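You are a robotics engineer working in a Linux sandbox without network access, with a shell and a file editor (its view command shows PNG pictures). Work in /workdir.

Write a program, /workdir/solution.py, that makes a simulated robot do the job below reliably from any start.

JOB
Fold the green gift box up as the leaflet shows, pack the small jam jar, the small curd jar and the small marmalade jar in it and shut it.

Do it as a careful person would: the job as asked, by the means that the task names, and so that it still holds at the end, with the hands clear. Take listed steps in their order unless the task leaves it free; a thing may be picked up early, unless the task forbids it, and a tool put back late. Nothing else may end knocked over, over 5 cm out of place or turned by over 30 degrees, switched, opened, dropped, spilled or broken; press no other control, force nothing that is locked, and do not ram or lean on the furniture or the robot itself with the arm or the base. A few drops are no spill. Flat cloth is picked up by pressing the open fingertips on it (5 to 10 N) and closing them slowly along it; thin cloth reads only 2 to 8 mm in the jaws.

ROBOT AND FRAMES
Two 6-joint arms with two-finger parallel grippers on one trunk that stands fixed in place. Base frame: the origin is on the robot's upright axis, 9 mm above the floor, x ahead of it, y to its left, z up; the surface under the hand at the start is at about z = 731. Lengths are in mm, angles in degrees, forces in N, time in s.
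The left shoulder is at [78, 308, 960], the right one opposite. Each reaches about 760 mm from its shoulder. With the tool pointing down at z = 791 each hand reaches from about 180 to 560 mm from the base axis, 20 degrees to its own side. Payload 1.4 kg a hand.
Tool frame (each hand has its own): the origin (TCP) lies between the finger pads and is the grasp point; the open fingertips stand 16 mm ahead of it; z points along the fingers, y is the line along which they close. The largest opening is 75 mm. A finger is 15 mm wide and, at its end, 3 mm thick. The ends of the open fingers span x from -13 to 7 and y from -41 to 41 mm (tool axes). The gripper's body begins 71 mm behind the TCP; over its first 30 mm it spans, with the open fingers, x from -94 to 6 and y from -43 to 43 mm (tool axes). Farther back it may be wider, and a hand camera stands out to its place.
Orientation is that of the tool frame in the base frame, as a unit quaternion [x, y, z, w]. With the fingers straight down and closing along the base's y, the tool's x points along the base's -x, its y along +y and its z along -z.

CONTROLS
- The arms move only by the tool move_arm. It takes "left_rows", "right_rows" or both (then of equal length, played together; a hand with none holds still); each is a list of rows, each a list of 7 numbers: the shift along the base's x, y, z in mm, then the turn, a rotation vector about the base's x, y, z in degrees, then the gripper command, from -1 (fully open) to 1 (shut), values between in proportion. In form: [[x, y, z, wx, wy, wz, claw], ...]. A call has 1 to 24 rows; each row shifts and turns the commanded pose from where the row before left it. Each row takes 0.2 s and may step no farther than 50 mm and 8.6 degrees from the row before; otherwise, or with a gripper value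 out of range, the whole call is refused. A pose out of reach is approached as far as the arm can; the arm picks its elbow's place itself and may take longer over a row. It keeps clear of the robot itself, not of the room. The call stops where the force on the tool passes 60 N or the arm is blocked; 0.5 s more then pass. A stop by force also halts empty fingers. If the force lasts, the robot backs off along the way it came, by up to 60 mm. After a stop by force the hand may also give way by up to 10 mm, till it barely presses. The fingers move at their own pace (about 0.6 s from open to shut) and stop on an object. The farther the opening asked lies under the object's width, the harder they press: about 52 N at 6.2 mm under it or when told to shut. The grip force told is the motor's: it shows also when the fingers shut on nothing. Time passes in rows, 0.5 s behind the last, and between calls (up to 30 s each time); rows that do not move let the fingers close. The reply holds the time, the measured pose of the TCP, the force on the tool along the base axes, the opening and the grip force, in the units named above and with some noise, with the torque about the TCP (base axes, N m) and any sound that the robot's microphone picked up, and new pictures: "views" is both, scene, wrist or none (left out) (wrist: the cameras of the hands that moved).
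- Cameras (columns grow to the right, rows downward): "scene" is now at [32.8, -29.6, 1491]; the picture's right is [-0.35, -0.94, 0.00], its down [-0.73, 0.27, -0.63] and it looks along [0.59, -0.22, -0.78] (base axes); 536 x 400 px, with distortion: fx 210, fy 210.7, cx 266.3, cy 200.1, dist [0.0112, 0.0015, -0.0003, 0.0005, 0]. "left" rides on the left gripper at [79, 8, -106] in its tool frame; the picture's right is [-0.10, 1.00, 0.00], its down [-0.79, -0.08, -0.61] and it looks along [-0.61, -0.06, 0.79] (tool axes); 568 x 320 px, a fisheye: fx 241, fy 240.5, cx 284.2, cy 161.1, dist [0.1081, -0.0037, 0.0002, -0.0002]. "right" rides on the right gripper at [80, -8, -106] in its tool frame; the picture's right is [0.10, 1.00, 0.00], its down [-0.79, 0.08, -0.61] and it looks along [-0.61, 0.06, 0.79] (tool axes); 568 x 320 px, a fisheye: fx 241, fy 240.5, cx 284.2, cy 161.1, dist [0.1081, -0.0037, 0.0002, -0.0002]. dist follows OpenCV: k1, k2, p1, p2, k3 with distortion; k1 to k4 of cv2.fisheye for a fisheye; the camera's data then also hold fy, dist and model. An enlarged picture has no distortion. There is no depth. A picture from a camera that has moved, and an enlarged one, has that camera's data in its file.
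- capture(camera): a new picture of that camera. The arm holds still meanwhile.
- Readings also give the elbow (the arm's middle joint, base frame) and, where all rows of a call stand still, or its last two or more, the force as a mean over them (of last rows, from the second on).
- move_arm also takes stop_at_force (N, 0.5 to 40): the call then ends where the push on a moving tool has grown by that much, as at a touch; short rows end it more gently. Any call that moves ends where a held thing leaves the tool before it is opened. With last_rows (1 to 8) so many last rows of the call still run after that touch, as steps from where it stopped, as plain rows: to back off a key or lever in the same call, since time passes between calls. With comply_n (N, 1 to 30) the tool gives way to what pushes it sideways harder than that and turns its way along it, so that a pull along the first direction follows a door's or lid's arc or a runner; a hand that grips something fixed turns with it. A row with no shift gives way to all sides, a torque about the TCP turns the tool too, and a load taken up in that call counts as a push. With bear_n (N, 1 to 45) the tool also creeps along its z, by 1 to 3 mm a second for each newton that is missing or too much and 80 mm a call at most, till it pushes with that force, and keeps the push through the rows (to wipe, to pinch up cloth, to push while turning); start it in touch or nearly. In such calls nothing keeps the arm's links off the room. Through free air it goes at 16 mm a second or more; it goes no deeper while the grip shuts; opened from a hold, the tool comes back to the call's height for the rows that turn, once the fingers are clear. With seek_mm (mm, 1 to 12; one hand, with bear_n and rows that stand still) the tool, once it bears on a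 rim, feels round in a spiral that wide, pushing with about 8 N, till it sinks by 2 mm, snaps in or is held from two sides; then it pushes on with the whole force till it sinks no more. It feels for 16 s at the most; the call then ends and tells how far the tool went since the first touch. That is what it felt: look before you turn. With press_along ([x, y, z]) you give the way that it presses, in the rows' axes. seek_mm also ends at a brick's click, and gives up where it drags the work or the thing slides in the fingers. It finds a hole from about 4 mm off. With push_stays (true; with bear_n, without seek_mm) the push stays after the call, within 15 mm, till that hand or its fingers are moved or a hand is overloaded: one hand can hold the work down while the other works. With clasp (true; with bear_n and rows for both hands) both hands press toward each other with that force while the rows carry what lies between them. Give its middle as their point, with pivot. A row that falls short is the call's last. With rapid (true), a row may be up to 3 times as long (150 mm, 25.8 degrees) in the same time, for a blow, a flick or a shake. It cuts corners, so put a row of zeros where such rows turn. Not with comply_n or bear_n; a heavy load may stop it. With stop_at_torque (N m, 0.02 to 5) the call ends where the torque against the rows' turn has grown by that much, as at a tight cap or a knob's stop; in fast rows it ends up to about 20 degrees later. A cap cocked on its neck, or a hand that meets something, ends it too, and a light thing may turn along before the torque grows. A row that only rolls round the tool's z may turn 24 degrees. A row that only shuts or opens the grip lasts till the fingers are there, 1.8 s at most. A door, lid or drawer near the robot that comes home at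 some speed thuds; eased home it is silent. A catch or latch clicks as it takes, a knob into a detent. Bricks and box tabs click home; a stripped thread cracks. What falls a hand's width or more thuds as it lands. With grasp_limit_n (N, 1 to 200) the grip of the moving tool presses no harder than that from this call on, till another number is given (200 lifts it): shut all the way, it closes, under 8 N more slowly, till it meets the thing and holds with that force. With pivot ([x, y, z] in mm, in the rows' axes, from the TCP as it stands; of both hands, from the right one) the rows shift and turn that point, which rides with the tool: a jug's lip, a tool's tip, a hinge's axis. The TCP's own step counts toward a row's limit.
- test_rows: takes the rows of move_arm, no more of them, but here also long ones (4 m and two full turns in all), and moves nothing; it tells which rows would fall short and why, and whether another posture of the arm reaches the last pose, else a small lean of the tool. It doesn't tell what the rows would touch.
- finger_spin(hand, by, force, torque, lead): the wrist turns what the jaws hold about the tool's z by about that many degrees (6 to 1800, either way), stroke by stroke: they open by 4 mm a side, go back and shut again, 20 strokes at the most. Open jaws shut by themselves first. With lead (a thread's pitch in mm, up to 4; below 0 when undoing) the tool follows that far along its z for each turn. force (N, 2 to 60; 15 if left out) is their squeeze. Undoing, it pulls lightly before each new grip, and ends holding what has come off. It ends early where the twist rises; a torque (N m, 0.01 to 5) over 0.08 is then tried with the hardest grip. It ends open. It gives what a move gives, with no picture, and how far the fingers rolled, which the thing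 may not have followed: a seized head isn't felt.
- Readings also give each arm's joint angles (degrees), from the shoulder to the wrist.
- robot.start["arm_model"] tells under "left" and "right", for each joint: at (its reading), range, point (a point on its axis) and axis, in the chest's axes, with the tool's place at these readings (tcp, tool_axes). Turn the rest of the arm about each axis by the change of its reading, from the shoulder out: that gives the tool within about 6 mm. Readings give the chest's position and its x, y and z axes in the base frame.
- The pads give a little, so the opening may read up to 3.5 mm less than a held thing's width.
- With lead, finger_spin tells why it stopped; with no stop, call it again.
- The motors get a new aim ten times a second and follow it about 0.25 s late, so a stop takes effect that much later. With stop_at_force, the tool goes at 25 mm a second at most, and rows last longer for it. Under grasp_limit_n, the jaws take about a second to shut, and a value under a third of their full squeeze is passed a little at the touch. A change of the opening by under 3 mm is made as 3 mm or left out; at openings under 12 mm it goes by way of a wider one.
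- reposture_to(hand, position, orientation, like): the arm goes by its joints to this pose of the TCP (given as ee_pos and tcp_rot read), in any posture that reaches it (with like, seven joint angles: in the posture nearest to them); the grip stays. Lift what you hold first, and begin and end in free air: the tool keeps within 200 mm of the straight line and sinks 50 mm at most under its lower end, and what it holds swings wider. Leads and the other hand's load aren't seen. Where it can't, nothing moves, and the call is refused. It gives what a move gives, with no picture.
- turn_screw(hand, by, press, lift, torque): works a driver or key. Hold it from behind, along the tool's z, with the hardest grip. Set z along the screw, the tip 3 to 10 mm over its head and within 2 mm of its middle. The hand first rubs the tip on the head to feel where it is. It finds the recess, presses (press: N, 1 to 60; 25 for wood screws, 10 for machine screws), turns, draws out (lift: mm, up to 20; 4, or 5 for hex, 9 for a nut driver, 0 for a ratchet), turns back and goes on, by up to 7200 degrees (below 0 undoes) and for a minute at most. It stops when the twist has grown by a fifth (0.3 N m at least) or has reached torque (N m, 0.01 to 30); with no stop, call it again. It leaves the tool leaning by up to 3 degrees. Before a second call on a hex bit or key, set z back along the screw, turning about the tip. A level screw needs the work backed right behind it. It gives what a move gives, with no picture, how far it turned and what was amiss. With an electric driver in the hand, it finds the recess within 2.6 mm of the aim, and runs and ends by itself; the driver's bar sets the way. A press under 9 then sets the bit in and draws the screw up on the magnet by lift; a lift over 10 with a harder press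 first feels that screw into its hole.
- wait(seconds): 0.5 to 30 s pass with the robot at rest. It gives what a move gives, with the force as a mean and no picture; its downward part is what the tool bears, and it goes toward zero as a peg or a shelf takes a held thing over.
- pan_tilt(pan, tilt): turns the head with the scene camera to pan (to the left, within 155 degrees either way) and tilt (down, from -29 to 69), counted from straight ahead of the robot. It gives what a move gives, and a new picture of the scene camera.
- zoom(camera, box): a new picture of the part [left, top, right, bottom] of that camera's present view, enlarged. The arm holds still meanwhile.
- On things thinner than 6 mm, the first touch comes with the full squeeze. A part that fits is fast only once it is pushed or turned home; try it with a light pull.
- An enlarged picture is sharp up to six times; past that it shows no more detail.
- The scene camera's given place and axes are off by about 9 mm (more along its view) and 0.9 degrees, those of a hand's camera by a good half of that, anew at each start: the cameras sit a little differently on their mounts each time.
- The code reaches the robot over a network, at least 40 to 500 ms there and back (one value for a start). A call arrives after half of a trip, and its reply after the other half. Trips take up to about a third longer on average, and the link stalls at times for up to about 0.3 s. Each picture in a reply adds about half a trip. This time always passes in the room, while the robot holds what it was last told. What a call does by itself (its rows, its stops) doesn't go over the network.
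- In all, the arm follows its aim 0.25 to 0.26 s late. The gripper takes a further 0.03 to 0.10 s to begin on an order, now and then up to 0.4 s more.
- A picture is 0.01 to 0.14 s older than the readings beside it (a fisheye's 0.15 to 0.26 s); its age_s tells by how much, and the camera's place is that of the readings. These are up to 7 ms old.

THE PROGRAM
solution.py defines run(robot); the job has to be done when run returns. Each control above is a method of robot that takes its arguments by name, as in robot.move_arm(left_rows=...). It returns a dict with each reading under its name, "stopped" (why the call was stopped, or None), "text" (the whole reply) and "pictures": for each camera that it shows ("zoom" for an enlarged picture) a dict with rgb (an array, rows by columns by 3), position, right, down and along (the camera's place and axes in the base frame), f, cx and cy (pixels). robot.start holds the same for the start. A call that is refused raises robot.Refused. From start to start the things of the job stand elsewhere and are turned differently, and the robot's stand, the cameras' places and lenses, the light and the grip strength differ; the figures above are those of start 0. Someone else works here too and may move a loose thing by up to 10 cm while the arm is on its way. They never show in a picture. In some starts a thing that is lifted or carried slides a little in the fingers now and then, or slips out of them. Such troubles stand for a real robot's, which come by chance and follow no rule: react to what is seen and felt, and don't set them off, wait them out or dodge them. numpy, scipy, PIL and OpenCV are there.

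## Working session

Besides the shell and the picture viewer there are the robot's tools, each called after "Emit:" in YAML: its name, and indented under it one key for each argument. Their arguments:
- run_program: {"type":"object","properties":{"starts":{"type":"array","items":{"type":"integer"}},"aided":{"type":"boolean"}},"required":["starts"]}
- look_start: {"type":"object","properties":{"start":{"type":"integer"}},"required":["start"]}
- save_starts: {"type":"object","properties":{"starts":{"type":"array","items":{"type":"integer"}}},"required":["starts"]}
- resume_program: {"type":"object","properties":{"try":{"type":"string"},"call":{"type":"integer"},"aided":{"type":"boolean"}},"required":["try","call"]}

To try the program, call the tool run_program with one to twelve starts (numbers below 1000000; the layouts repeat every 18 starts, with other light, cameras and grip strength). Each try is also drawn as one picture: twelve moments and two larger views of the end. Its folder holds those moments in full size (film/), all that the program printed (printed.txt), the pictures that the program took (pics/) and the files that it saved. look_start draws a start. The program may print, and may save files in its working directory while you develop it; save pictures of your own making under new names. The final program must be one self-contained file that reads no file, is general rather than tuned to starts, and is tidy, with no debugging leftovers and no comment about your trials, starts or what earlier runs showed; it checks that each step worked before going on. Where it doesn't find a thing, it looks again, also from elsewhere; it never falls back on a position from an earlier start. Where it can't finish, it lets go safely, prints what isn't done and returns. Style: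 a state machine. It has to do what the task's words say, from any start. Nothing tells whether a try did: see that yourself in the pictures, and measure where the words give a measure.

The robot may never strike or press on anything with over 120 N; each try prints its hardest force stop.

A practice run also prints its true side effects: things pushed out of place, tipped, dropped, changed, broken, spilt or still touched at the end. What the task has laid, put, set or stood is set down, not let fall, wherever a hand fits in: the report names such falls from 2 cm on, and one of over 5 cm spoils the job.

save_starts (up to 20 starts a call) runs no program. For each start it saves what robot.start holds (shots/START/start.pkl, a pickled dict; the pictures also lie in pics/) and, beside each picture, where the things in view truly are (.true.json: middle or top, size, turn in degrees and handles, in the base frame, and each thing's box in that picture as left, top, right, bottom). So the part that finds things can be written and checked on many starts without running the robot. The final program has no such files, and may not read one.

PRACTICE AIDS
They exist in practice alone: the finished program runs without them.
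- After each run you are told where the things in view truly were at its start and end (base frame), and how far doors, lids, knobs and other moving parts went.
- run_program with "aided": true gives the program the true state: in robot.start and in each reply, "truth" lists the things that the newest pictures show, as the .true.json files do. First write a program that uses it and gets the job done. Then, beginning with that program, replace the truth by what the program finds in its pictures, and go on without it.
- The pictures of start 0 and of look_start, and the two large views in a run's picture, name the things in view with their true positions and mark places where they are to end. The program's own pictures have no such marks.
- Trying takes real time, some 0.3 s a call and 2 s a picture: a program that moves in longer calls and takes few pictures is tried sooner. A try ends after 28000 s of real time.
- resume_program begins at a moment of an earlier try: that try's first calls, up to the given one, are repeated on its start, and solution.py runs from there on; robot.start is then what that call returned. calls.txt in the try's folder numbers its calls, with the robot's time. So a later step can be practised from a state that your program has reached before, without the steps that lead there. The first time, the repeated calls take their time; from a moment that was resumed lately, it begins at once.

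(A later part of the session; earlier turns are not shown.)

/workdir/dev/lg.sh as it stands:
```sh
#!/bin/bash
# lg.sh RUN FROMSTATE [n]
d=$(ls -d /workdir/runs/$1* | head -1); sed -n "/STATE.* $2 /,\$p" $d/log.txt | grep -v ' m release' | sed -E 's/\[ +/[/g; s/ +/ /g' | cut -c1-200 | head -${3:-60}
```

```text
truly, parts that move: green gift box right front ear turns from 90 (shut) to 0 (open) degrees: -0 at the start, -64.8 to 171.9 on the way, 89.4 at the end; green gift box right wall top turns from 90 (shut) to 0 (open) degrees: -0 at the start, -0.1 to 93.8 on the way, 93.2 at the end; green gift box right inner wall turns from 90 (shut) to 0 (open) degrees: -0 at the start, -0 to 111.6 on the way, 86.2 at the end; green gift box right outer wall turns from 90 (shut) to 0 (open) degrees: -0 at the start, -0.6 to 90.4 on the way, 89.6 at the end; green gift box left front ear turns from 90 (shut) to 0 (open) degrees: -0 at the start, -64.8 to 172 on the way, 89.4 at the end; green gift box front wall turns from 90 (shut) to 0 (open) degrees: 0 at the start, 0 to 158.3 on the way, 89.2 at the end; green gift box right back ear turns from 90 (shut) to 0 (open) degrees: 0 at the start, -76.3 to 172 on the way, 89.5 at the end; green gift box left outer wall turns from 90 (shut) to 0 (open) degrees: -0 at the start, -0 to 90.4 on the way, 89.6 at the end

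start 80: the program ran to its end; ended at 1116 s after 550 calls; force stops 0; side effects: none; picture: runs/140_start80/film.png
truly, at the start (base frame, mm): green gift box middle [406.0, -49.0, 736.0], turned -120.0 degrees; small jam jar middle [627.0, 232.0, 754.0], turned -98.0 degrees; green gift box inside top [409.0, -51.0, 737.0], turned -120.0 degrees; small curd jar middle [550.0, 155.0, 754.0], turned 148.0 degrees; small marmalade jar middle [455.0, -306.0, 754.0], turned -94.0 degrees; green gift box right outer wall middle [344.0, -157.0, 736.0], turned to -0.0 degrees (shut 90.0, open 0.0); green gift box right wall top middle [327.0, -187.0, 736.0], turned to -0.0 degrees (shut 90.0, open 0.0); green gift box right inner wall middle [310.0, -217.0, 736.0], turned to -0.0 degrees (shut 90.0, open 0.0); green gift box right back ear middle [421.0, -187.0, 736.0], turned to 0.0 degrees (shut 90.0, open 0.0); green gift box right front ear middle [279.0, -106.0, 736.0], turned to -0.0 degrees (shut 90.0, open 0.0); green gift box right lid wing middle [497.0, -221.0, 736.0], turned to 0.0 degrees (shut 90.0, open 0.0); green gift box back wall middle [478.0, -90.0, 736.0], turned to -0.0 degrees (shut 90.0, open 0.0); green gift box front wall middle [334.0, -8.0, 736.0], turned to 0.0 degrees (shut 90.0, open 0.0); green gift box lid middle [549.0, -130.0, 736.0], turned to -0.0 degrees (shut 90.0, open 0.0); green gift box left back ear middle [533.0, 9.0, 736.0], turned to 0.0 degrees (shut 90.0, open 0.0); green gift box tuck flap middle [616.0, -169.0, 736.0], turned to -0.0 degrees (shut 90.0, open 0.0)
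truly, at the end (base frame, mm): green gift box middle [411.0, 11.0, 736.0], turned -90.0 degrees; small jam jar middle [400.0, 10.0, 757.0], turned -180.0 degrees; green gift box inside top [415.0, 11.0, 737.0], turned -90.0 degrees; small curd jar middle [406.0, 62.0, 757.0], turned 77.0 degrees; small marmalade jar middle [409.0, -37.0, 757.0], turned -1.0 degrees; green gift box left wall top middle [410.0, 102.0, 798.0], turned to 94.1 degrees (shut 90.0, open 0.0); green gift box left front ear middle [381.0, 101.0, 766.0], turned to 89.4 degrees (shut 90.0, open 0.0); green gift box right wall top middle [411.0, -79.0, 799.0], turned to 93.3 degrees (shut 90.0, open 0.0); green gift box left outer wall middle [410.0, 105.0, 767.0], turned to 89.6 degrees (shut 90.0, open 0.0); green gift box right front ear middle [382.0, -79.0, 766.0], turned to 89.4 degrees (shut 90.0, open 0.0); green gift box left inner wall middle [410.0, 98.0, 768.0], turned to 85.2 degrees (shut 90.0, open 0.0); green gift box left lid wing middle [412.0, 94.0, 773.0], turned to 89.0 degrees (shut 90.0, open 0.0); green gift box right outer wall middle [411.0, -82.0, 767.0], turned to 89.6 degrees (shut 90.0, open 0.0); green gift box right inner wall middle [411.0, -75.0, 768.0], turned to 86.0 degrees (shut 90.0, open 0.0)
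truly, parts that move: green gift box right outer wall turns from 90 (shut) to 0 (open) degrees: -0 at the start, -0.1 to 90.4 on the way, 89.6 at the end; green gift box right wall top turns from 90 (shut) to 0 (open) degrees: -0 at the start, -0 to 99 on the way, 93.3 at the end; green gift box right inner wall turns from 90 (shut) to 0 (open) degrees: -0 at the start, -0 to 111.6 on the way, 86 at the end; green gift box right back ear turns from 90 (shut) to 0 (open) degrees: 0 at the start, -39.1 to 165 on the way, 89.5 at the end; green gift box right front ear turns from 90 (shut) to 0 (open) degrees: -0 at the start, -75 to 172 on the way, 89.4 at the end; green gift box right lid wing turns from 90 (shut) to 0 (open) degrees: 0 at the start, 0 to 144.7 on the way, 89 at the end; green gift box back wall turns from 90 (shut) to 0 (open) degrees: -0 at the start, -0 to 150.5 on the way, 91.2 at the end; green gift box front wall turns from 90 (shut) to 0 (open) degrees: 0 at the start, 0 to 160.6 on the way, 89.2 at the end

start 88: the program ran to its end; ended at 1120 s after 573 calls; force stops 0; side effects: none; picture: runs/140_start88/film.png
truly, at the start (base frame, mm): green gift box middle [303.0, -53.0, 736.0], turned -105.0 degrees; small jam jar middle [340.0, 307.0, 754.0], turned -43.0 degrees; green gift box inside top [306.0, -54.0, 737.0], turned -105.0 degrees; small curd jar middle [557.0, 137.0, 754.0], turned -152.0 degrees; small marmalade jar middle [489.0, -309.0, 754.0], turned 141.0 degrees; green gift box right back ear middle [353.0, -183.0, 736.0], turned to 0.0 degrees (shut 90.0, open 0.0); green gift box right lid wing middle [435.0, -196.0, 736.0], turned to 0.0 degrees (shut 90.0, open 0.0); green gift box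 back wall middle [383.0, -74.0, 736.0], turned to -0.0 degrees (shut 90.0, open 0.0); green gift box right outer wall middle [271.0, -174.0, 736.0], turned to -0.0 degrees (shut 90.0, open 0.0); green gift box right wall top middle [262.0, -208.0, 736.0], turned to -0.0 degrees (shut 90.0, open 0.0); green gift box lid middle [462.0, -95.0, 736.0], turned to -0.0 degrees (shut 90.0, open 0.0); green gift box left inner wall middle [351.0, 134.0, 736.0], turned to -0.0 degrees (shut 90.0, open 0.0); green gift box left wall top middle [343.0, 102.0, 736.0], turned to -0.0 degrees (shut 90.0, open 0.0); green gift box right inner wall middle [254.0, -241.0, 736.0], turned to -0.0 degrees (shut 90.0, open 0.0); green gift box left outer wall middle [334.0, 68.0, 736.0], turned to -0.0 degrees (shut 90.0, open 0.0); green gift box left front ear middle [252.0, 76.0, 736.0], turned to -0.0 degrees (shut 90.0, open 0.0)
truly, at the end (base frame, mm): green gift box middle [397.0, 10.0, 736.0], turned -94.0 degrees; small jam jar middle [404.0, 58.0, 757.0], turned -140.0 degrees; green gift box inside top [401.0, 10.0, 737.0], turned -94.0 degrees; small curd jar middle [387.0, 11.0, 757.0], turned 132.0 degrees; green gift box left wall top middle [403.0, 100.0, 799.0], turned to 94.0 degrees (shut 90.0, open 0.0); green gift box left front ear middle [373.0, 102.0, 766.0], turned to 89.4 degrees (shut 90.0, open 0.0); green gift box left outer wall middle [403.0, 103.0, 768.0], turned to 89.6 degrees (shut 90.0, open 0.0); green gift box left inner wall middle [402.0, 96.0, 768.0], turned to 85.4 degrees (shut 90.0, open 0.0); green gift box left lid wing middle [404.0, 92.0, 773.0], turned to 89.0 degrees (shut 90.0, open 0.0); green gift box right wall top middle [391.0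, -80.0, 799.0], turned to 93.6 degrees (shut 90.0, open 0.0); green gift box right front ear middle [362.0, -78.0, 766.0], turned to 89.4 degrees (shut 90.0, open 0.0); green gift box right outer wall middle [391.0, -83.0, 768.0], turned to 89.6 degrees (shut 90.0, open 0.0)
truly, parts that move: green gift box right back ear turns from 90 (shut) to 0 (open) degrees: 0 at the start, -46.7 to 172 on the way, 89.5 at the end; green gift box right lid wing turns from 90 (shut) to 0 (open) degrees: 0 at the start, 0 to 146.3 on the way, 89 at the end; green gift box back wall turns from 90 (shut) to 0 (open) degrees: -0 at the start, -0.1 to 152.6 on the way, 91.2 at the end; green gift box right outer wall turns from 90 (shut) to 0 (open) degrees: -0 at the start, -0.1 to 90.4 on the way, 89.6 at the end; green gift box right wall top turns from 90 (shut) to 0 (open) degrees: -0 at the start, -0 to 97.8 on the way, 93.6 at the end; green gift box lid turns from 90 (shut) to 0 (open) degrees: -0 at the start, -65 to 91.5 on the way, 91.5 at the end; green gift box left inner wall turns from 90 (shut) to 0 (open) degrees: -0 at the start, -0 to 111.9 on the way, 85.4 at the end; green gift box left wall top turns from 90 (shut) to 0 (open) degrees: -0 at the start, -0 to 96.6 on the way, 94 at the end

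start 89: the program ran to its end; ended at 973 s after 510 calls; force stops 0; side effects: none; picture: runs/140_start89/film.png
truly, at the start (base frame, mm): green gift box middle [503.0, -33.0, 739.0], turned 95.0 degrees; small jam jar middle [506.0, 272.0, 757.0], turned 116.0 degrees; green gift box inside top [499.0, -33.0, 740.0], turned 95.0 degrees; small curd jar middle [635.0, 263.0, 757.0], turned 106.0 degrees; small marmalade jar middle [413.0, -288.0, 757.0], turned 0.0 degrees; green gift box tuck flap middle [262.0, -52.0, 739.0], turned to -0.0 degrees (shut 90.0, open 0.0); green gift box left lid wing middle [348.0, -151.0, 739.0], turned to 0.0 degrees (shut 90.0, open 0.0); green gift box lid middle [340.0, -46.0, 739.0], turned to -0.0 degrees (shut 90.0, open 0.0); green gift box left back ear middle [431.0, -151.0, 739.0], turned to 0.0 degrees (shut 90.0, open 0.0); green gift box back wall middle [421.0, -39.0, 739.0], turned to -0.0 degrees (shut 90.0, open 0.0); green gift box right lid wing middle [331.0, 59.0, 739.0], turned to 0.0 degrees (shut 90.0, open 0.0); green gift box right back ear middle [413.0, 73.0, 739.0], turned to 0.0 degrees (shut 90.0, open 0.0); green gift box left outer wall middle [513.0, -157.0, 739.0], turned to -0.0 degrees (shut 90.0, open 0.0); green gift box left wall top middle [516.0, -192.0, 739.0], turned to -0.0 degrees (shut 90.0, open 0.0); green gift box left inner wall middle [519.0, -226.0, 739.0], turned to -0.0 degrees (shut 90.0, open 0.0); green gift box right outer wall middle [493.0, 92.0, 739.0], turned to -0.0 degrees (shut 90.0, open 0.0)
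truly, at the end (base frame, mm): green gift box middle [410.0, 13.0, 739.0], turned -92.0 degrees; small jam jar middle [413.0, 67.0, 760.0], turned 29.0 degrees; green gift box inside top [414.0, 13.0, 740.0], turned -92.0 degrees; small curd jar middle [403.0, 18.0, 760.0], turned 18.0 degrees; small marmalade jar middle [411.0, -39.0, 760.0], turned 87.0 degrees; green gift box left wall top middle [413.0, 103.0, 802.0], turned to 92.0 degrees (shut 90.0, open 0.0); green gift box left front ear middle [384.0, 104.0, 769.0], turned to 89.4 degrees (shut 90.0, open 0.0); green gift box left outer wall middle [413.0, 107.0, 771.0], turned to 89.6 degrees (shut 90.0, open 0.0); green gift box right wall top middle [408.0, -77.0, 802.0], turned to 93.3 degrees (shut 90.0, open 0.0); green gift box left inner wall middle [413.0, 99.0, 771.0], turned to 87.4 degrees (shut 90.0, open 0.0); green gift box left lid wing middle [414.0, 95.0, 777.0], turned to 89.0 degrees (shut 90.0, open 0.0); green gift box right front ear middle [378.0, -76.0, 769.0], turned to 89.4 degrees (shut 90.0, open 0.0); green gift box right outer wall middle [408.0, -80.0, 771.0], turned to 89.6 degrees (shut 90.0, open 0.0); green gift box right inner wall middle [408.0, -73.0, 771.0], turned to 86.0 degrees (shut 90.0, open 0.0)
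truly, parts that move: green gift box tuck flap turns from 90 (shut) to 0 (open) degrees: -0 at the start, -0 to 132.9 on the way, 88.1 at the end; green gift box left lid wing turns from 90 (shut) to 0 (open) degrees: 0 at the start, -5.5 to 142.6 on the way, 89 at the end; green gift box lid turns from 90 (shut) to 0 (open) degrees: -0 at the start, -62.9 to 91.5 on the way, 91.5 at the end; green gift box left back ear turns from 90 (shut) to 0 (open) degrees: 0 at the start, -42.3 to 157.5 on the way, 89.5 at the end; green gift box back wall turns from 90 (shut) to 0 (open) degrees: -0 at the start, -0 to 151.5 on the way, 91.2 at the end; green gift box right lid wing turns from 90 (shut) to 0 (open) degrees: 0 at the start, 0 to 144.7 on the way, 89 at the end; green gift box right back ear turns from 90 (shut) to 0 (open) degrees: 0 at the start, -42.3 to 171.9 on the way, 89.5 at the end; green gift box left outer wall turns from 90 (shut) to 0 (open) degrees: -0 at the start, -0 to 90.4 on the way, 89.6 at the end

start 91: the program ran to its end; ended at 1307 s after 594 calls; force stops 0; side effects: none; picture: runs/140_start91/film.png
truly, at the start (base frame, mm): green gift box middle [438.0, -99.0, 743.0], turned -97.0 degrees; small jam jar middle [556.0, 197.0, 762.0], turned -104.0 degrees; green gift box inside top [442.0, -100.0, 745.0], turned -97.0 degrees; small curd jar middle [630.0, 51.0, 762.0], turned 174.0 degrees; small marmalade jar middle [368.0, -463.0, 762.0], turned -37.0 degrees; green gift box right front ear middle [344.0, -201.0, 743.0], turned to -0.0 degrees (shut 90.0, open 0.0); green gift box right outer wall middle [423.0, -223.0, 743.0], turned to -0.0 degrees (shut 90.0, open 0.0); green gift box right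 wall top middle [419.0, -258.0, 743.0], turned to -0.0 degrees (shut 90.0, open 0.0); green gift box right inner wall middle [415.0, -292.0, 743.0], turned to -0.0 degrees (shut 90.0, open 0.0); green gift box front wall middle [356.0, -89.0, 743.0], turned to 0.0 degrees (shut 90.0, open 0.0); green gift box right back ear middle [506.0, -221.0, 743.0], turned to 0.0 degrees (shut 90.0, open 0.0); green gift box back wall middle [521.0, -109.0, 743.0], turned to -0.0 degrees (shut 90.0, open 0.0); green gift box left front ear middle [371.0, 22.0, 743.0], turned to -0.0 degrees (shut 90.0, open 0.0); green gift box right lid wing middle [589.0, -223.0, 743.0], turned to 0.0 degrees (shut 90.0, open 0.0); green gift box left outer wall middle [453.0, 25.0, 743.0], turned to -0.0 degrees (shut 90.0, open 0.0); green gift box lid middle [602.0, -119.0, 743.0], turned to -0.0 degrees (shut 90.0, open 0.0)
truly, at the end (base frame, mm): green gift box middle [454.0, 35.0, 743.0], turned -91.0 degrees; small jam jar middle [446.0, 35.0, 765.0], turned 176.0 degrees; green gift box inside top [458.0, 35.0, 745.0], turned -91.0 degrees; small curd jar middle [455.0, 87.0, 765.0], turned 108.0 degrees; small marmalade jar middle [454.0, -17.0, 765.0], turned 77.0 degrees; green gift box tuck flap middle [449.0, 35.0, 906.0], turned to 67.5 degrees (shut 90.0, open 0.0); green gift box right lid wing middle [468.0, -43.0, 848.0], turned to 100.7 degrees (shut 90.0, open 0.0); green gift box lid middle [490.0, 35.0, 855.0], turned to 14.6 degrees (shut 90.0, open 0.0); green gift box right wall top middle [453.0, -55.0, 806.0], turned to 93.6 degrees (shut 90.0, open 0.0); green gift box front wall middle [402.0, 36.0, 775.0], turned to 89.9 degrees (shut 90.0, open 0.0); green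 gift box right front ear middle [424.0, -55.0, 774.0], turned to 89.5 degrees (shut 90.0, open 0.0); green gift box right inner wall middle [453.0, -51.0, 775.0], turned to 85.8 degrees (shut 90.0, open 0.0); green gift box right outer wall middle [452.0, -58.0, 775.0], turned to 89.6 degrees (shut 90.0, open 0.0); green gift box left lid wing middle [482.0, 138.0, 852.0], turned to 24.6 degrees (shut 90.0, open 0.0); green gift box left wall top middle [455.0, 125.0, 806.0], turned to 94.8 degrees (shut 90.0, open 0.0); green gift box back wall middle [504.0, 35.0, 775.0], turned to 91.1 degrees (shut 90.0, open 0.0)
truly, parts that move: green gift box right front ear turns from 90 (shut) to 0 (open) degrees: -0 at the start, -74.5 to 172 on the way, 89.5 at the end; green gift box right outer wall turns from 90 (shut) to 0 (open) degrees: -0 at the start, -0.5 to 90.4 on the way, 89.6 at the end; green gift box right wall top turns from 90 (shut) to 0 (open) degrees: -0 at the start, -0.3 to 93.8 on the way, 93.6 at the end; green gift box right inner wall turns from 90 (shut) to 0 (open) degrees: -0 at the start, -0.3 to 111.8 on the way, 85.8 at the end; green gift box front wall turns from 90 (shut) to 0 (open) degrees: 0 at the start, 0 to 160.5 on the way, 89.9 at the end; green gift box right back ear turns from 90 (shut) to 0 (open) degrees: 0 at the start, -72.8 to 171.2 on the way, 89.5 at the end; green gift box back wall turns from 90 (shut) to 0 (open) degrees: -0 at the start, -0.1 to 160.2 on the way, 91.1 at the end; green gift box left front ear turns from 90 (shut) to 0 (open) degrees: -0 at the start, -74.5 to 171.9 on the way, 89.4 at the end
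Trying to slide the blank within reach: the box doesn't look as it should.
Trying to lower the lid with its wings inside: the left hand didn't land on the box.
Trying to find the box again: a move was stopped: out of reach.
Trying to find the box again: the box isn't in view.
Trying to turn the box to the front: the box doesn't look as it should.
Trying to turn the box to the front: the box doesn't look as it should.
Trying to turn the box to the front: the box doesn't look as it should.
Trying to turn the box to the front: the box doesn't look as it should.

start 93: the program ran to its end; ended at 1179 s after 583 calls; force stops 0; side effects: none; picture: runs/140_start93/film.png
truly, at the start (base frame, mm): green gift box middle [482.0, 21.0, 738.0], turned -122.0 degrees; small jam jar middle [439.0, 211.0, 757.0], turned -19.0 degrees; green gift box inside top [485.0, 19.0, 740.0], turned -122.0 degrees; small curd jar middle [486.0, 298.0, 757.0], turned 15.0 degrees; small marmalade jar middle [463.0, -326.0, 757.0], turned -56.0 degrees; green gift box right front ear middle [353.0, -31.0, 738.0], turned to -0.0 degrees (shut 90.0, open 0.0); green gift box left front ear middle [472.0, 160.0, 738.0], turned to -0.0 degrees (shut 90.0, open 0.0); green gift box right inner wall middle [379.0, -143.0, 738.0], turned to -0.0 degrees (shut 90.0, open 0.0); green gift box right wall top middle [397.0, -115.0, 738.0], turned to -0.0 degrees (shut 90.0, open 0.0); green gift box right outer wall middle [416.0, -85.0, 738.0], turned to -0.0 degrees (shut 90.0, open 0.0); green gift box front wall middle [412.0, 65.0, 738.0], turned to 0.0 degrees (shut 90.0, open 0.0); green gift box left outer wall middle [548.0, 127.0, 738.0], turned to -0.0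 degrees (shut 90.0, open 0.0); green gift box left wall top middle [566.0, 157.0, 738.0], turned to -0.0 degrees (shut 90.0, open 0.0); green gift box right back ear middle [492.0, -117.0, 738.0], turned to 0.0 degrees (shut 90.0, open 0.0); green gift box left inner wall middle [584.0, 186.0, 738.0], turned to -0.0 degrees (shut 90.0, open 0.0); green gift box back wall middle [552.0, -23.0, 738.0], turned to -0.0 degrees (shut 90.0, open 0.0)
truly, at the end (base frame, mm): green gift box middle [413.0, -2.0, 738.0], turned -90.0 degrees; small jam jar middle [420.0, 48.0, 760.0], turned -97.0 degrees; green gift box inside top [417.0, -2.0, 740.0], turned -90.0 degrees; small curd jar middle [406.0, 0.0, 760.0], turned -77.0 degrees; green gift box left wall top middle [413.0, 88.0, 801.0], turned to 94.1 degrees (shut 90.0, open 0.0); green gift box left front ear middle [384.0, 88.0, 768.0], turned to 89.4 degrees (shut 90.0, open 0.0); green gift box right wall top middle [413.0, -93.0, 801.0], turned to 93.0 degrees (shut 90.0, open 0.0); green gift box left outer wall middle [413.0, 91.0, 770.0], turned to 89.6 degrees (shut 90.0, open 0.0); green gift box right front ear middle [384.0, -92.0, 768.0], turned to 89.4 degrees (shut 90.0, open 0.0); green gift box left inner wall middle [413.0, 84.0, 770.0], turned to 85.3 degrees (shut 90.0, open 0.0); green gift box left lid wing middle [414.0, 80.0, 776.0], turned to 89.0 degrees (shut 90.0, open 0.0); green gift box right outer wall middle [413.0, -96.0, 770.0], turned to 89.6 degrees (shut 90.0, open 0.0)
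truly, parts that move: green gift box right front ear turns from 90 (shut) to 0 (open) degrees: -0 at the start, -73.4 to 172 on the way, 89.4 at the end; green gift box left front ear turns from 90 (shut) to 0 (open) degrees: -0 at the start, -73.4 to 171.9 on the way, 89.4 at the end; green gift box right inner wall turns from 90 (shut) to 0 (open) degrees: -0 at the start, -0.1 to 113.5 on the way, 86.4 at the end; green gift box right wall top turns from 90 (shut) to 0 (open) degrees: -0 at the start, -0.1 to 93.2 on the way, 93 at the end; green gift box right outer wall turns from 90 (shut) to 0 (open) degrees: -0 at the start, -0.7 to 90.4 on the way, 89.6 at the end; green gift box front wall turns from 90 (shut) to 0 (open) degrees: 0 at the start, 0 to 160.4 on the way, 89.2 at the end; green gift box left outer wall turns from 90 (shut) to 0 (open) degrees: -0 at the start, -0.1 to 90.4 on the way, 89.6 at the end; green gift box left wall top turns from 90 (shut) to 0 (open) degrees: -0 at the start, -0 to 94.4 on the way, 94.1 at the end
Trying to lower the lid with its wings inside: a move was stopped: out of reach.
```

```bash
cd /workdir; sed -n '/^def front_grip/,$p' src/h_walls.py | sed '/^def turn_box/,/^# ---/d'
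```

```text
def front_grip(hand, angle, x, lean):
    return about(FRONT_CREASE, (90 - angle) * X) @ sided(hand, hand_pose((x, -HALF_Y, 39.5), 180, (lean, 0)))


def holding_front(pose, down, torque):
    """Presses down through the front wall's crease, and the wall inward with a torque."""
    lever = (vec(pose[0, 3], *FRONT_CREASE[1:]) - pose[:3, 3]) / 1000
    return Goal(pose, None, -down * Z, np.cross(lever, -down * Z) - torque * X)


def pinch_front(rig, hand, x, lean):
    def pose():
        angle = rig.folds["front"]
        return shifted(front_grip(hand, 92, x, lean), 0, -55 * cos(angle) - 1.5, WALL * (sin(angle) - 1))

    rig.go(hand, Goal(up(pose(), 95), 36), up(pose(), 45))
    rig.look(hand, "front")
    rig.go(hand, up(pose(), 35), pose(), speed=100)
    rig.go(hand, Goal(pose(), 0), grasp_limit_n=200, rest=2)
    require_card(rig, hand)


def hold_front(rig, hand):
    pinch_front(rig, hand, 45, 32)
    rig.go(hand, holding_front(front_grip(hand, 90, 45, 32), 14, 0.02), speed=80)



def fold_ear(rig, hand, wall):
    name, front = f"{hand} {wall} ear", wall == "front"
    sagged = 78 if rig.folds[f"{OTHER[hand]} {wall} ear"] < -20 else 64 if front else 56

    def outside(angle, force=0.0, gap=5, reach=34, lift=0):
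        leaning_wall = min(rig.folds[wall], np.interp(angle, (40, 140), (95, sagged)))
        T = panel_frames({wall: leaning_wall, f"right {wall} ear": angle})[f"right {wall} ear"]
        tip = carry(T, (EAR_X + reach, -76 if front else 76, -gap)) + lift * Z
        if front:
            pose = hand_pose(tip, 32, (np.interp(angle, (90, 150), (22, 12)), -12))
        else:
            pose = hand_pose(tip, np.interp(angle, (20, 70), (60, 32)), (np.interp(angle, (20, 70), (34, 20)), -22))
        return sided(hand, Goal(pose, 0, force * T[:3, 2]))

    def under_wing(angle, dx, dy, z=13):
        x, y, _ = carry(panel_frames({wall: rig.folds[wall], "right back ear": angle})["right back ear"], (137, 72, 0))
        return sided(hand, Goal(hand_pose((x + dx, y + dy, z), 88, (52, -15)), 0))

    angle = rig.folds[name]
    hooked = not front and angle < 25
    rig.go(hand, *((under_wing(angle, 45, -50, 70), under_wing(angle, 30, 10, 22)) if hooked else
                   (outside(angle + 25, 0, 0, 85, 70), outside(angle, 0, 5, 75))))
    rig.look(hand, wall, name, doubt=6)
    angle, hook = rig.folds[name], []
    if hooked:
        rig.go(hand, under_wing(angle, 15, 22, 16), under_wing(angle, -18, 22))
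        hook, angle = [under_wing(angle, -18, 10), under_wing(max(angle, 0), -18, 8, 15)], max(angle, 0) + 25
    else:
        rig.go(hand, outside(angle, 0, 18, 65), outside(angle, 0, 18))
    rig.settle(hand, tolerance=2.5)
    rig.go(hand, *hook, *[outside(a, np.interp(a, (-35, 5, 158), (0, 1, 3))) for a in np.linspace(angle, 158, 8)],
           speed=80, rest=1)
    rig.go(hand, outside(130, 1.3), outside(100), outside(70, 0, 8), outside(55, 0, 15, 45, 70), speed=110)
    before = dict(rig.folds)
    rig.folds.update({name: 85, wall: sagged + 2})
    rig.look(hand, wall, name, doubt=7, otherwise=[before])
    require_fold(rig, name, 74, 125)


def fold_ears(job):
    rig = job.rig
    for hand in ("right", "left"):
        other, walls = OTHER[hand], [wall for wall in ("front", "back") if rig.folds[f"{hand} {wall} ear"] < 74]
        if walls:
            rig.travel({hand: sided(hand, hand_pose((170, -60, 110), 60, (20, -10)))})
            rig.travel({other: waypoint(rig, other, (-110 if hand == "right" else 110, -20, 150))})
            press(rig, other, sided(hand, hand_pose((-32, -3, 4), 90, (-17, -20))), 22)
            for wall in walls:
                fold_ear(rig, hand, wall)
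            lift_off(rig, other, 110)


# ---------------------------------------------------------------- leaflet steps 4 and 5: side walls

def side_panels(hand):
    return [f"{hand} {name}" for name in ("outer", "top", "inner")]


def raise_side(rig, hand):
    """The other hand lifts the box by its front wall, so that a finger gets under the side wall.

    The front wall is left leaning, which keeps its ear off the rising side.
    """
    other = OTHER[hand]

    def low(x):
        return sided(hand, hand_pose((x, -25, 9), 90, (48, -15)))

    def under(angles, reach, force, dip, lean):
        T = panel_frames(dict(zip(side_panels("right"), angles)))["right inner"]
        pose = hand_pose(carry(T, (INNER_X + reach, -6, -3.5)), 90, lean)
        return sided(hand, Goal(pose, 0, -force * vec(cos(dip), 0, sin(dip))))

    rig.travel({hand: Goal(up(low(END_X + 25), 90), 0)})
    rig.go(hand, up(low(END_X + 25), 15))
    pinch_front(rig, other, 45, 22)
    grip = front_grip(other, 80, 45, 22)
    rig.go(other, holding_front(grip, 2, 0.04), up(front_grip(other, 72, 45, 22), 30))
    rig.folds["front"] = 80
    rig.go(hand, low(END_X + 25), low(END_X - 16), speed=100)
    rig.go(other, holding_front(grip, 2, 0.04), holding_front(grip, 14, 0.04), speed=80)
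    require_card(rig, other)
    rig.go(hand, *[under(*step) for step in (
        ((15, 5, 5), 45, 0.4, -65, (48, -15)), ((40, 8, 8), 42, 0.7, -35, (50, -15)),
        ((62, 8, 6), 40, 1, -10, (52, -20)), ((84, 10, 8), 40, 1.3, 10, (52, -25)))], speed=100)
    rig.go(hand, *[under((angle, 4, 3), 40, 0, 0, (52, -20)) for angle in (62, 45, 28)])
    before = dict(rig.folds)
    rig.folds.update(zip(side_panels(hand), (40, 3, 2)))
    rig.expect_box(5, 2)
    rig.look(hand, *side_panels(hand), otherwise=[before])
    rig.go(hand, up(low(END_X + 25), 50), up(low(END_X + 15), 125), beside(hand))
    require_fold(rig, f"{hand} outer", 25, 80)


def hold_back_ear(rig, hand):
    """Pulls the back wall upright by its ear, turned in past the front ear, and holds the box down by it."""
    name, upright = f"{hand} back ear", np.interp(rig.box[0, 3], (410, 470), (60, 42))

    def grip(wall, ear=90):
        T = panel_frames({"back": wall, "right back ear": ear})["right back ear"]
        return sided(hand, hand_pose(carry(T, (EAR_X + 29, HALF_Y + 28, BOARD / 2)), 90, (0, upright - wall)))

    def held(wall, down):
        pose = grip(wall, 108)
        return Goal(pose, None, -down * Z, X * (np.cross(HALF_Y * Y - pose[:3, 3], -down * Z)[0] / 1000 + 0.03))

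    rig.go(hand, Goal(shifted(grip(rig.folds["back"], rig.folds[name]), 0, -20, 65), 32))
    rig.look(hand, "back", "front", name)
    pose = grip(rig.folds["back"], rig.folds[name])
    rig.go(hand, shifted(pose, 0, -15, 40), pose, speed=100)
    rig.settle(hand, tolerance=2)
    rig.go(hand, Goal(pose, 0), rest=2)
    require_card(rig, hand)
    rig.go(hand, *map(held, np.linspace(rig.folds["back"], 85, 4), (1, 4, 10, 20)), speed=80)
    rig.folds["back"] = 86
    rig.expect_box(5, 2)


def roll_side(rig, hand):
    """Rolls a raised side wall in between the open fingers, and slides its tab into the slot."""
    other = OTHER[hand]
    hold = rig.goal[other]
    toward_hold = np.sign(hold.pose[1, 3])

    def astride(x, z, lean, span, push=(0, 0), opening=None):
        """The outer fingertip is at (x, z). A level push aims at the holding hand, lest the box turn."""
        middle = vec(x - span / 2 * cos(lean), 3 + toward_hold * np.interp(lean, (30, 60), (0, 10)),
                     z + span / 2 * sin(lean))
        pose = about(middle, lean * Y) @ hand_pose(middle, 90, (0, -22))
        return sided(hand, Goal(pose, opening or span, vec(push[0], 0.2 * toward_hold * max(0, -push[0]), push[1])))

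    def work(steps, **options):
        goals = [astride(*step) for step in steps]
        rig.move({hand: goals, other: [hold._replace(push=hold.push - 0.6 * goal.push[0] * X) for goal in goals]},
                 **options)

    rig.travel({hand: astride(255, 110, 55, 45)})
    rig.go(hand, astride(245, 22, 62, 40), astride(200, 18, 62, 40))
    rig.look(hand, *side_panels(hand), "back", "front", doubt=4)
    work([(175, 25, 62, 45), (148, 42, 64, 62, (-1, 0)), (122, 50, 65, 70, (-1.5, -0.3)),
          (96, 47, 60, 65, (-2.8, -2.3)), (95, 40, 46, 51, (-2, -4.5))], speed=60, rest=1)
    rig.folds.update(zip(side_panels(hand), (90, 65, max(13, rig.folds[f"{hand} inner"] - 10))))
    rig.expect_box(6, 4)
    with contextlib.suppress(Trouble):
        rig.look(hand, *side_panels(hand))
    work([(95, 48, 30, 31, (-1.2, -7.5)), (95, 45, 14, 28, (-1, -7)), (95, 28, 4, 29, (-1, -5)),
          (95, 13, -3, 30, (-1, -3.5))], speed=60, rest=2)
    work([(95, 13, -3, 22, (-1, -1)), (95, 14, -2, 10, (0, 0), 8)], rest=2)
    work([(95, 12, -3, 10, (6, -10), 8)], speed=60, rest=2)
    work([(103, 6, -5, 18, (7.5, -7))], speed=20, rest=2)
    work([(103, 8, -2, 20), (105, 10, 0, 30), (105, 90, 0, 30)], speed=100)
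    rig.folds.update(zip(side_panels(hand), (90, 80, 100)))
    rig.expect_box(5, 2)
    rig.look(hand, *side_panels(hand), doubt=6, otherwise=[dict(zip(side_panels(hand), (50, 45, 60)))])
    require_fold(rig, f"{hand} outer", 78, 102)
    let_go(rig, other)
    rig.go(other, beside(other))


def lock_side(rig, hand):
    """Presses on a rolled wall, so that its tab clicks home."""
    rim = sided(hand, hand_pose((85, 0, 66), 15, (0, -10)))
    rig.go(hand, Goal(up(rim, 30), 0), up(rim, 8))
    rig.look(hand)
    rig.settle(hand)
    rig.go(hand, Goal(rim, push=-2 * Z), Goal(rim, push=-15 * Z), speed=30, rest=1)
    lift_off(rig, hand, 60)
    rig.folds.update(zip(side_panels(hand), (90, 92, 88)))
    rig.folds.update({f"{hand} front ear": 90, f"{hand} back ear": 90}, front=89, back=89)


def raise_sides(job):
    rig = job.rig
    for hand in ("right", "left"):
        other = OTHER[hand]
        if rig.folds[f"{hand} outer"] < 25:
            raise_side(rig, hand)
            if hand == "left":
                rig.go(other, holding_front(front_grip(other, 92, 45, 22), 14, 0.07), speed=60, rest=1)
                rig.folds["front"] = 85
            let_go(rig, other)


def finish_side(rig, hand, hold):
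    if rig.folds[f"{hand} outer"] < 78:
        rig.travel({OTHER[hand]: up(beside(OTHER[hand]), 15)})
        hold(rig, OTHER[hand])
        roll_side(rig, hand)
    lock_side(rig, hand)


def roll_left_side(job):
    finish_side(job.rig, "left", hold_back_ear)


def roll_right_side(job):
    finish_side(job.rig, "right", hold_front)
```

```bash
cd /workdir && for d in runs/140_*; do echo -n "$(basename $d): "; grep 'look prise_up' $d/log.txt | grep -oE '(front|flap)=-?[0-9]+/-?[0-9]+' | sed -E 's/front=/F/; s/flap=/p/; s/-?[0-9]+\///' | head -30 | tr '\n' ' '; echo; done; dev/lg.sh 140_start78 LEFT_ROLL 400 | grep -v ' J ' | sed '/STATE.*RIGHT_ROLL/q' | cut -c1-170
```

```text
140_start59: F7 F8 F12 F14 p0 p0 p8 p8 p9 p11 p12 
140_start75: F7 F12 F14 p9 p13 p15 
140_start76: F2 F4 F3 F2 F3 F3 F3 F4 F5 F6 F6 F5 F7 F7 F9 F11 F13 F14 p8 p13 
140_start77: F0 F3 F3 F4 F5 F4 F6 F7 F8 F9 F6 F9 F9 F9 F9 F8 F8 F10 F9 F11 F12 p0 p0 p5 p8 p11 p11 p14 
140_start78: F0 F0 F1 F1 F6 F10 F13 p0 p0 p8 p12 p15 
140_start80: F6 F11 F14 p9 p14 
140_start88: F7 F12 F15 p8 p13 p16 
140_start89: F8 F12 F14 p8 p14 
140_start91: F8 F13 F15 p8 p14 p17 
140_start93: F8 F13 F15 p9 p12 p15 
STATE 387 LEFT_ROLL box 426 2 -89 rfe=91 lt=2 front=86 rt=2 rbe=90 ro=37 lo=36 lfe=91 lbe=79
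 388 m finish_side R[189 -16 154] lag[1 1 1] F[0 0 1] w30.2
 389 m hold_back_ear R[90 15 103] lag[0 -1 0] F[0 0 0] w30.2
 390 look hold_back_ear r #65 359/408 err[-14.4 2.4] -0.3 front=87/86 back=69/70 rbe=90/90
 391 m hold_back_ear R[90 35 40] lag[0 -1 -2] F[0 1 -1] w30.2
 392 m hold_back_ear R[89 35 39] lag[1 -1 -1] F[0 0 -1] w2.1
 393 m hold_back_ear R[85 13 23] lag[-4 14 9] F[0 -1 -18] w2.1
 394 m roll_side L[-242 9 128] lag[0 2 0] F[0 0 0] w45.3
 395 m roll_side L[-190 14 37] lag[-1 -1 -2] F[-1 -1 -1] w39.4
 396 look roll_side l #66 123/145 err[-14.6 0.8] 0.3 front=87 back=91/93 lbe=80/88 lo=35/35 lt=2/2 li=1/1
 397 m roll_side L[-78 9 58] lag[1 -1 1] F[1 0 -4] w51.2 R[87 14 24] lag[-6 13 8] F[-1 -1 -19] w2.1
 398 look roll_side l #67 132/177 err[-15.3 0.3] 0.4 lbe=80/90 lo=90/90 lt=65/65 li=13/13
 399 m roll_side L[-81 3 11] lag[1 0 1] F[1 0 -4] w28.5 R[87 14 24] lag[-6 12 8] F[0 -1 -19] w2.1
 400 m roll_side L[-91 4 11] lag[1 -1 3] F[-1 -1 3] w9.0 R[88 14 24] lag[-7 13 8] F[0 -1 -19] w2.1
 401 m roll_side L[-95 0 8] lag[5 3 4] F[-7 0 -8] w9.0 R[92 14 23] lag[-11 13 9] F[4 -1 -19] w2.1
 402 m roll_side L[-101 -2 4] lag[7 5 1] F[-7 0 -8] w18.1 R[92 13 23] lag[-11 13 9] F[4 -2 -19] w2.1
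 403 m roll_side L[-89 3 92] lag[-1 0 -2] F[0 0 1] w29.8 R[87 12 23] lag[-6 14 9] F[0 -1 -19] w2.1
 404 look roll_side l #68 195/222 err[-12.3 2.9] 0.4 lbe=80/89 lo=50/52 lt=47/38 li=59/67
!! Trying to roll the left side wall in: the left outer panel stands at 50 degrees.
STATE 412 RECOVER box 425 7 -89 rfe=91 rt=2 rbe=90 ro=37 lid=-38 front=86 li=67 back=87
 413 m search_box L[-435 -152 240] lag[0 0 0] F[0 0 0] w43.8 R[445 -175 240] lag[0 1 0] F[0 0 0] w16.2
 415 look search_box s #70 528/539 err[-15.1 2.4] -0.1 back=86 lo=51/52 lt=47/38 li=57/67
STATE 415 TURN box 425 7 -89 lt=38 rt=2 li=67 lo=52 lfe=90 ro=37 rfe=91 lbe=84
STATE 415 SIDES box 425 7 -89 lt=38 rt=2 li=67 lo=52 lfe=90 ro=37 rfe=91 lbe=84
STATE 415 LEFT_ROLL box 425 7 -89 lt=38 rt=2 li=67 lo=52 lfe=90 ro=37 rfe=91 lbe=84
 416 m finish_side R[190 -15 153] lag[0 0 2] F[0 0 0] w16.2
 417 m hold_back_ear R[89 7 95] lag[1 -3 1] F[0 -1 1] w32.0
 418 look hold_back_ear r #75 331/369 err[-15. 1.8] -0.2 front=86/86 back=86/87 rbe=90/90
 419 m hold_back_ear R[91 25 31] lag[-1 -1 1] F[0 0 -1] w32.0
 420 m hold_back_ear R[90 26 31] lag[0 -1 0] F[0 0 -1] w2.1
 421 m hold_back_ear R[84 17 23] lag[-3 9 9] F[0 -2 -18] w2.1
 422 m roll_side L[-243 11 127] lag[1 0 1] F[2 1 -1] w43.8
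 423 m roll_side L[-191 13 35] lag[0 0 0] F[0 0 0] w40.8
 424 look roll_side l #76 102/127 err[-15.1 0.4] 0.4 front=86 back=91/93 lbe=80/88 lo=50/50 lt=47/38 li=57/67
 425 m roll_side L[-81 2 50] lag[4 6 9] F[1 0 -3] w50.6 R[86 14 22] lag[-5 13 10] F[-1 -1 -19] w2.1
 426 look roll_side l #77 117/143 err[-14.9 0.2] -0.6 lbe=80/89 lo=85/84 lt=65/37 li=47/67
 427 m roll_side L[-83 -5 6] lag[3 8 6] F[0 0 -2] w28.6 R[86 14 22] lag[-5 13 10] F[0 -1 -19] w2.1
 428 m roll_side L[-92 -2 9] lag[2 5 5] F[0 0 3] w8.8 R[88 13 22] lag[-7 13 10] F[0 -1 -19] w2.2
 429 m roll_side L[-95 -5 4] lag[5 8 7] F[-7 0 -7] w9.0 R[92 13 21] lag[-11 13 10] F[4 -2 -19] w2.1
 430 m roll_side L[-101 -6 3] lag[7 9 2] F[-7 1 -8] w18.1 R[92 13 21] lag[-11 13 11] F[4 -2 -19] w2.1
 431 m roll_side L[-90 2 91] lag[0 1 -1] F[0 0 1] w29.8 R[87 13 22] lag[-6 13 9] F[0 -1 -19] w2.1
 432 look roll_side l #78 188/214 err[-12.6 2.1] 0.4 lbe=80/89 lo=50/52 lt=49/38 li=61/71
!! Trying to roll the left side wall in: the left outer panel stands at 50 degrees.
STATE 440 RECOVER box 425 13 -89 rfe=91 rt=2 rbe=90 ro=36 lid=-38 front=86 li=71 back=87
 441 m search_box L[-430 -152 242] lag[1 1 -2] F[0 0 -1] w43.8 R[450 -176 241] lag[0 3 -1] F[0 0 -1] w16.2
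 443 look search_box s #80 507/522 err[-15.7 2.2] -0.3 lo=51/52 lt=50/38 li=57/71
STATE 443 TURN box 425 13 -89 lt=38 li=71 rt=2 lo=52 lfe=90 ro=36 lbe=84 rfe=91
STATE 443 SIDES box 425 13 -89 lt=38 li=71 rt=2 lo=52 lfe=90 ro=36 lbe=84 rfe=91
STATE 443 LEFT_ROLL box 425 13 -89 lt=38 li=71 rt=2 lo=52 lfe=90 ro=36 lbe=84 rfe=91
 444 m finish_side R[190 -15 153] lag[0 0 2] F[-1 0 -1] w16.2
 445 m hold_back_ear R[86 7 99] lag[4 -3 -2] F[0 1 -1] w32.2
 446 look hold_back_ear r #85 360/399 err[-15.8 2.1] -0.3 front=86/86 back=86/87 li=58/71 rbe=91/90
 447 m hold_back_ear R[89 26 30] lag[0 -1 1] F[0 0 0] w32.2
 448 m hold_back_ear R[89 25 30] lag[1 -1 1] F[0 0 -1] w2.1
 449 m hold_back_ear R[84 15 22] lag[-3 12 10] F[0 -2 -18] w2.1
 450 m roll_side L[-242 10 127] lag[0 1 2] F[1 0 -1] w43.8
 451 m roll_side L[-190 13 36] lag[-1 0 -1] F[-1 -1 0] w40.8
 452 look roll_side l #86 111/128 err[-15.1 0.7] 0.1 front=86 back=91/93 lbe=80/88 lo=50/50 lt=50/38 li=57/70
 453 m roll_side L[-82 3 49] lag[5 5 9] F[2 1 -3] w51.0 R[87 13 22] lag[-6 14 10] F[-1 -1 -19] w2.1
 454 look roll_side l #87 126/157 err[-14.7 0.2] 0.1 lbe=80/89 lo=82/82 lt=65/36 li=47/71
 455 m roll_side L[-82 -2 6] lag[2 5 6] F[0 0 -1] w30.1 R[86 13 22] lag[-5 13 10] F[0 -1 -19] w2.1
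 456 m roll_side L[-92 -1 8] lag[2 4 6] F[-1 -1 4] w9.0 R[87 13 22] lag[-6 13 10] F[0 -1 -19] w2.1
 457 m roll_side L[-96 -4 4] lag[6 7 8] F[-7 0 -7] w9.1 R[91 12 20] lag[-10 14 11] F[3 -1 -19] w2.1
 458 m roll_side L[-101 -4 3] lag[7 7 2] F[-7 1 -8] w18.2 R[92 12 20] lag[-11 14 11] F[4 -1 -19] w2.2
 459 m roll_side L[-90 5 92] lag[0 -2 -2] F[0 0 1] w30.2 R[87 12 22] lag[-6 14 10] F[0 -1 -19] w2.1
 460 look roll_side l #88 195/216 err[-12.7 3.2] 0.5 lbe=81/90 lo=90/90 lt=80/58 li=100/111
 461 m let_go R[88 11 22] lag[1 0 0] F[0 0 0] w30.1
 462 m let_go R[87 -4 114] lag[1 -1 0] F[0 -1 2] w30.1
 463 m roll_side R[190 -13 139] lag[0 -2 1] F[0 -1 1] w30.1
 464 m lock_side L[-86 0 74] lag[1 0 0] F[1 0 -1] w0.0
 465 look lock_side l #90 84/109 err[-12.3 2.4] 0.5 lo=89/51 lt=80/39 li=100/74
 466 m lock_side L[-85 0 72] lag[0 0 2] F[0 0 -1] w0.0
 467 m lock_side L[-86 0 73] lag[1 0 1] F[0 0 0] w0.0
 468 m lock_side L[-84 0 73] lag[-1 0 1] F[0 0 0] w0.0
 469 m lock_side L[-87 -4 63] lag[2 4 3] F[1 0 -16] w0.0
 470 m lift_off L[-87 -2 84] lag[0 -2 -1] F[0 0 1] w0.0
 471 m lift_off L[-86 -4 123] lag[-1 0 -1] F[0 0 1] w0.0
STATE 471 RIGHT_ROLL box 424 18 -89 li=71 lt=37 lfe=90 lbe=84 lo=52 rt=2 lid=-38 front=86
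```

```bash
cd /workdir && for d in runs/139_* runs/140_*; do echo -n "$(basename $d): "; grep -E 'look (roll_side|lock_side)' $d/log.txt | sed -E 's/.*look ([a-z])[a-z_]* ([lr]).*err\[[^]]*\] *[-0-9.]*/\1\2/' | grep -E 'lt=(7[5-9]|8|9)|rt=(7[5-9]|8|9)' | grep -oE '^[a-z][lr]|[lr][oti]=[0-9]+/[0-9]+' | sed -E 's/[lr][oti]=[0-9]+\///' | head -24| tr '\n' ' '; echo; done; cat dev/split.py; grep STATE runs/140_start{59,77,76,89}/log.txt | grep -E 'LEFT_ROLL|SIDES' | cut -c1-60
```

```text
139_start72: rl 90 85 95 rr 90 86 94 
139_start74: rl 90 74 105 rr 90 76 103 
139_start75: rl 90 83 96 rr 90 83 96 
139_start76: 
139_start77: 
139_start78: 
139_start80: rl 90 83 96 rr 90 85 94 
139_start81: rl 90 76 103 rr 90 75 104 
139_start82: rl 90 83 96 rr 90 83 96 
139_start83: rl 90 81 98 rr 90 83 97 
139_start84: rl 90 83 97 rr 90 84 96 
139_start87: rl 90 81 99 rr 90 79 100 
140_start59: rl 28 9 5 rl 89 56 103 ll 51 37 75 rr 46 36 72 36 1 rr 46 36 72 90 74 
140_start75: rl 90 85 95 rr 90 82 97 
140_start76: 
140_start77: rl 90 58 111 ll 52 38 75 rr 46 37 72 36 1 1 rr 46 37 72 90 70 12 rr 46 
140_start78: rl 90 58 111 ll 51 39 74 rr 46 38 71 36 2 1 rr 46 38 71 90 79 11 rr 46 
140_start80: rl 90 87 92 ll 87 92 rr 90 86 93 
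140_start88: rl 90 81 99 rr 90 81 98 
140_start89: rl 90 81 98 rr 90 81 98 
140_start91: rl 90 84 95 rr 90 84 96 
140_start93: rl 90 87 93 rr 90 83 96 

SPLIT={}
def _go(s,hand,*goals,**a):
    who=sys._getframe(1).f_code.co_name
    if who not in SPLIT: return s.move({hand:goals},**a)
    for g in goals:
        s.move({hand:[g]},**a);r=s.call('capture',camera=SPLIT[who]);log('      >',s.n,s.state())
        if SPLIT.get('save'): cv2.imwrite(f'/workdir/view/s{s.n}.png',s.close_up(carry(s.box,np.concatenate(box_outlines(s.folds)))).rgb.clip(0,255).astype(np.uint8)[...,::-1])
Dev.go=_go
runs/140_start59/log.txt:STATE 347 SIDES box 423 -8 -90 lbe=
runs/140_start59/log.txt:STATE 378 LEFT_ROLL box 419 -9 -89 
runs/140_start59/log.txt:STATE 406 SIDES box 419 -5 -89 rt=2
runs/140_start59/log.txt:STATE 406 LEFT_ROLL box 419 -5 -89 
runs/140_start59/log.txt:STATE 435 SIDES box 419 -4 -90 rt=2
runs/140_start59/log.txt:STATE 435 LEFT_ROLL box 419 -4 -90 
runs/140_start77/log.txt:STATE 674 SIDES box 427 5 -89 lbe=8
runs/140_start77/log.txt:STATE 705 LEFT_ROLL box 422 4 -88 r
runs/140_start77/log.txt:STATE 737 SIDES box 414 9 -88 lt=38
runs/140_start77/log.txt:STATE 737 LEFT_ROLL box 414 9 -88 l
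runs/140_start77/log.txt:STATE 766 SIDES box 413 16 -89 lt=3
runs/140_start77/log.txt:STATE 766 LEFT_ROLL box 413 16 -89 
runs/140_start77/log.txt:STATE 795 SIDES box 412 19 -90 lt=3
runs/140_start77/log.txt:STATE 795 LEFT_ROLL box 412 19 -90 
runs/140_start76/log.txt:STATE 509 SIDES box 426 -1 -97 lbe=
runs/140_start76/log.txt:STATE 548 SIDES box 422 2 -95 lfe=8
runs/140_start76/log.txt:STATE 572 SIDES box 417 1 -94 lfe=8
runs/140_start76/log.txt:STATE 596 SIDES box 413 2 -94 lfe=8
runs/140_start89/log.txt:STATE 246 SIDES box 424 6 -89 lbe=8
runs/140_start89/log.txt:STATE 277 LEFT_ROLL box 416 6 -88 r
```

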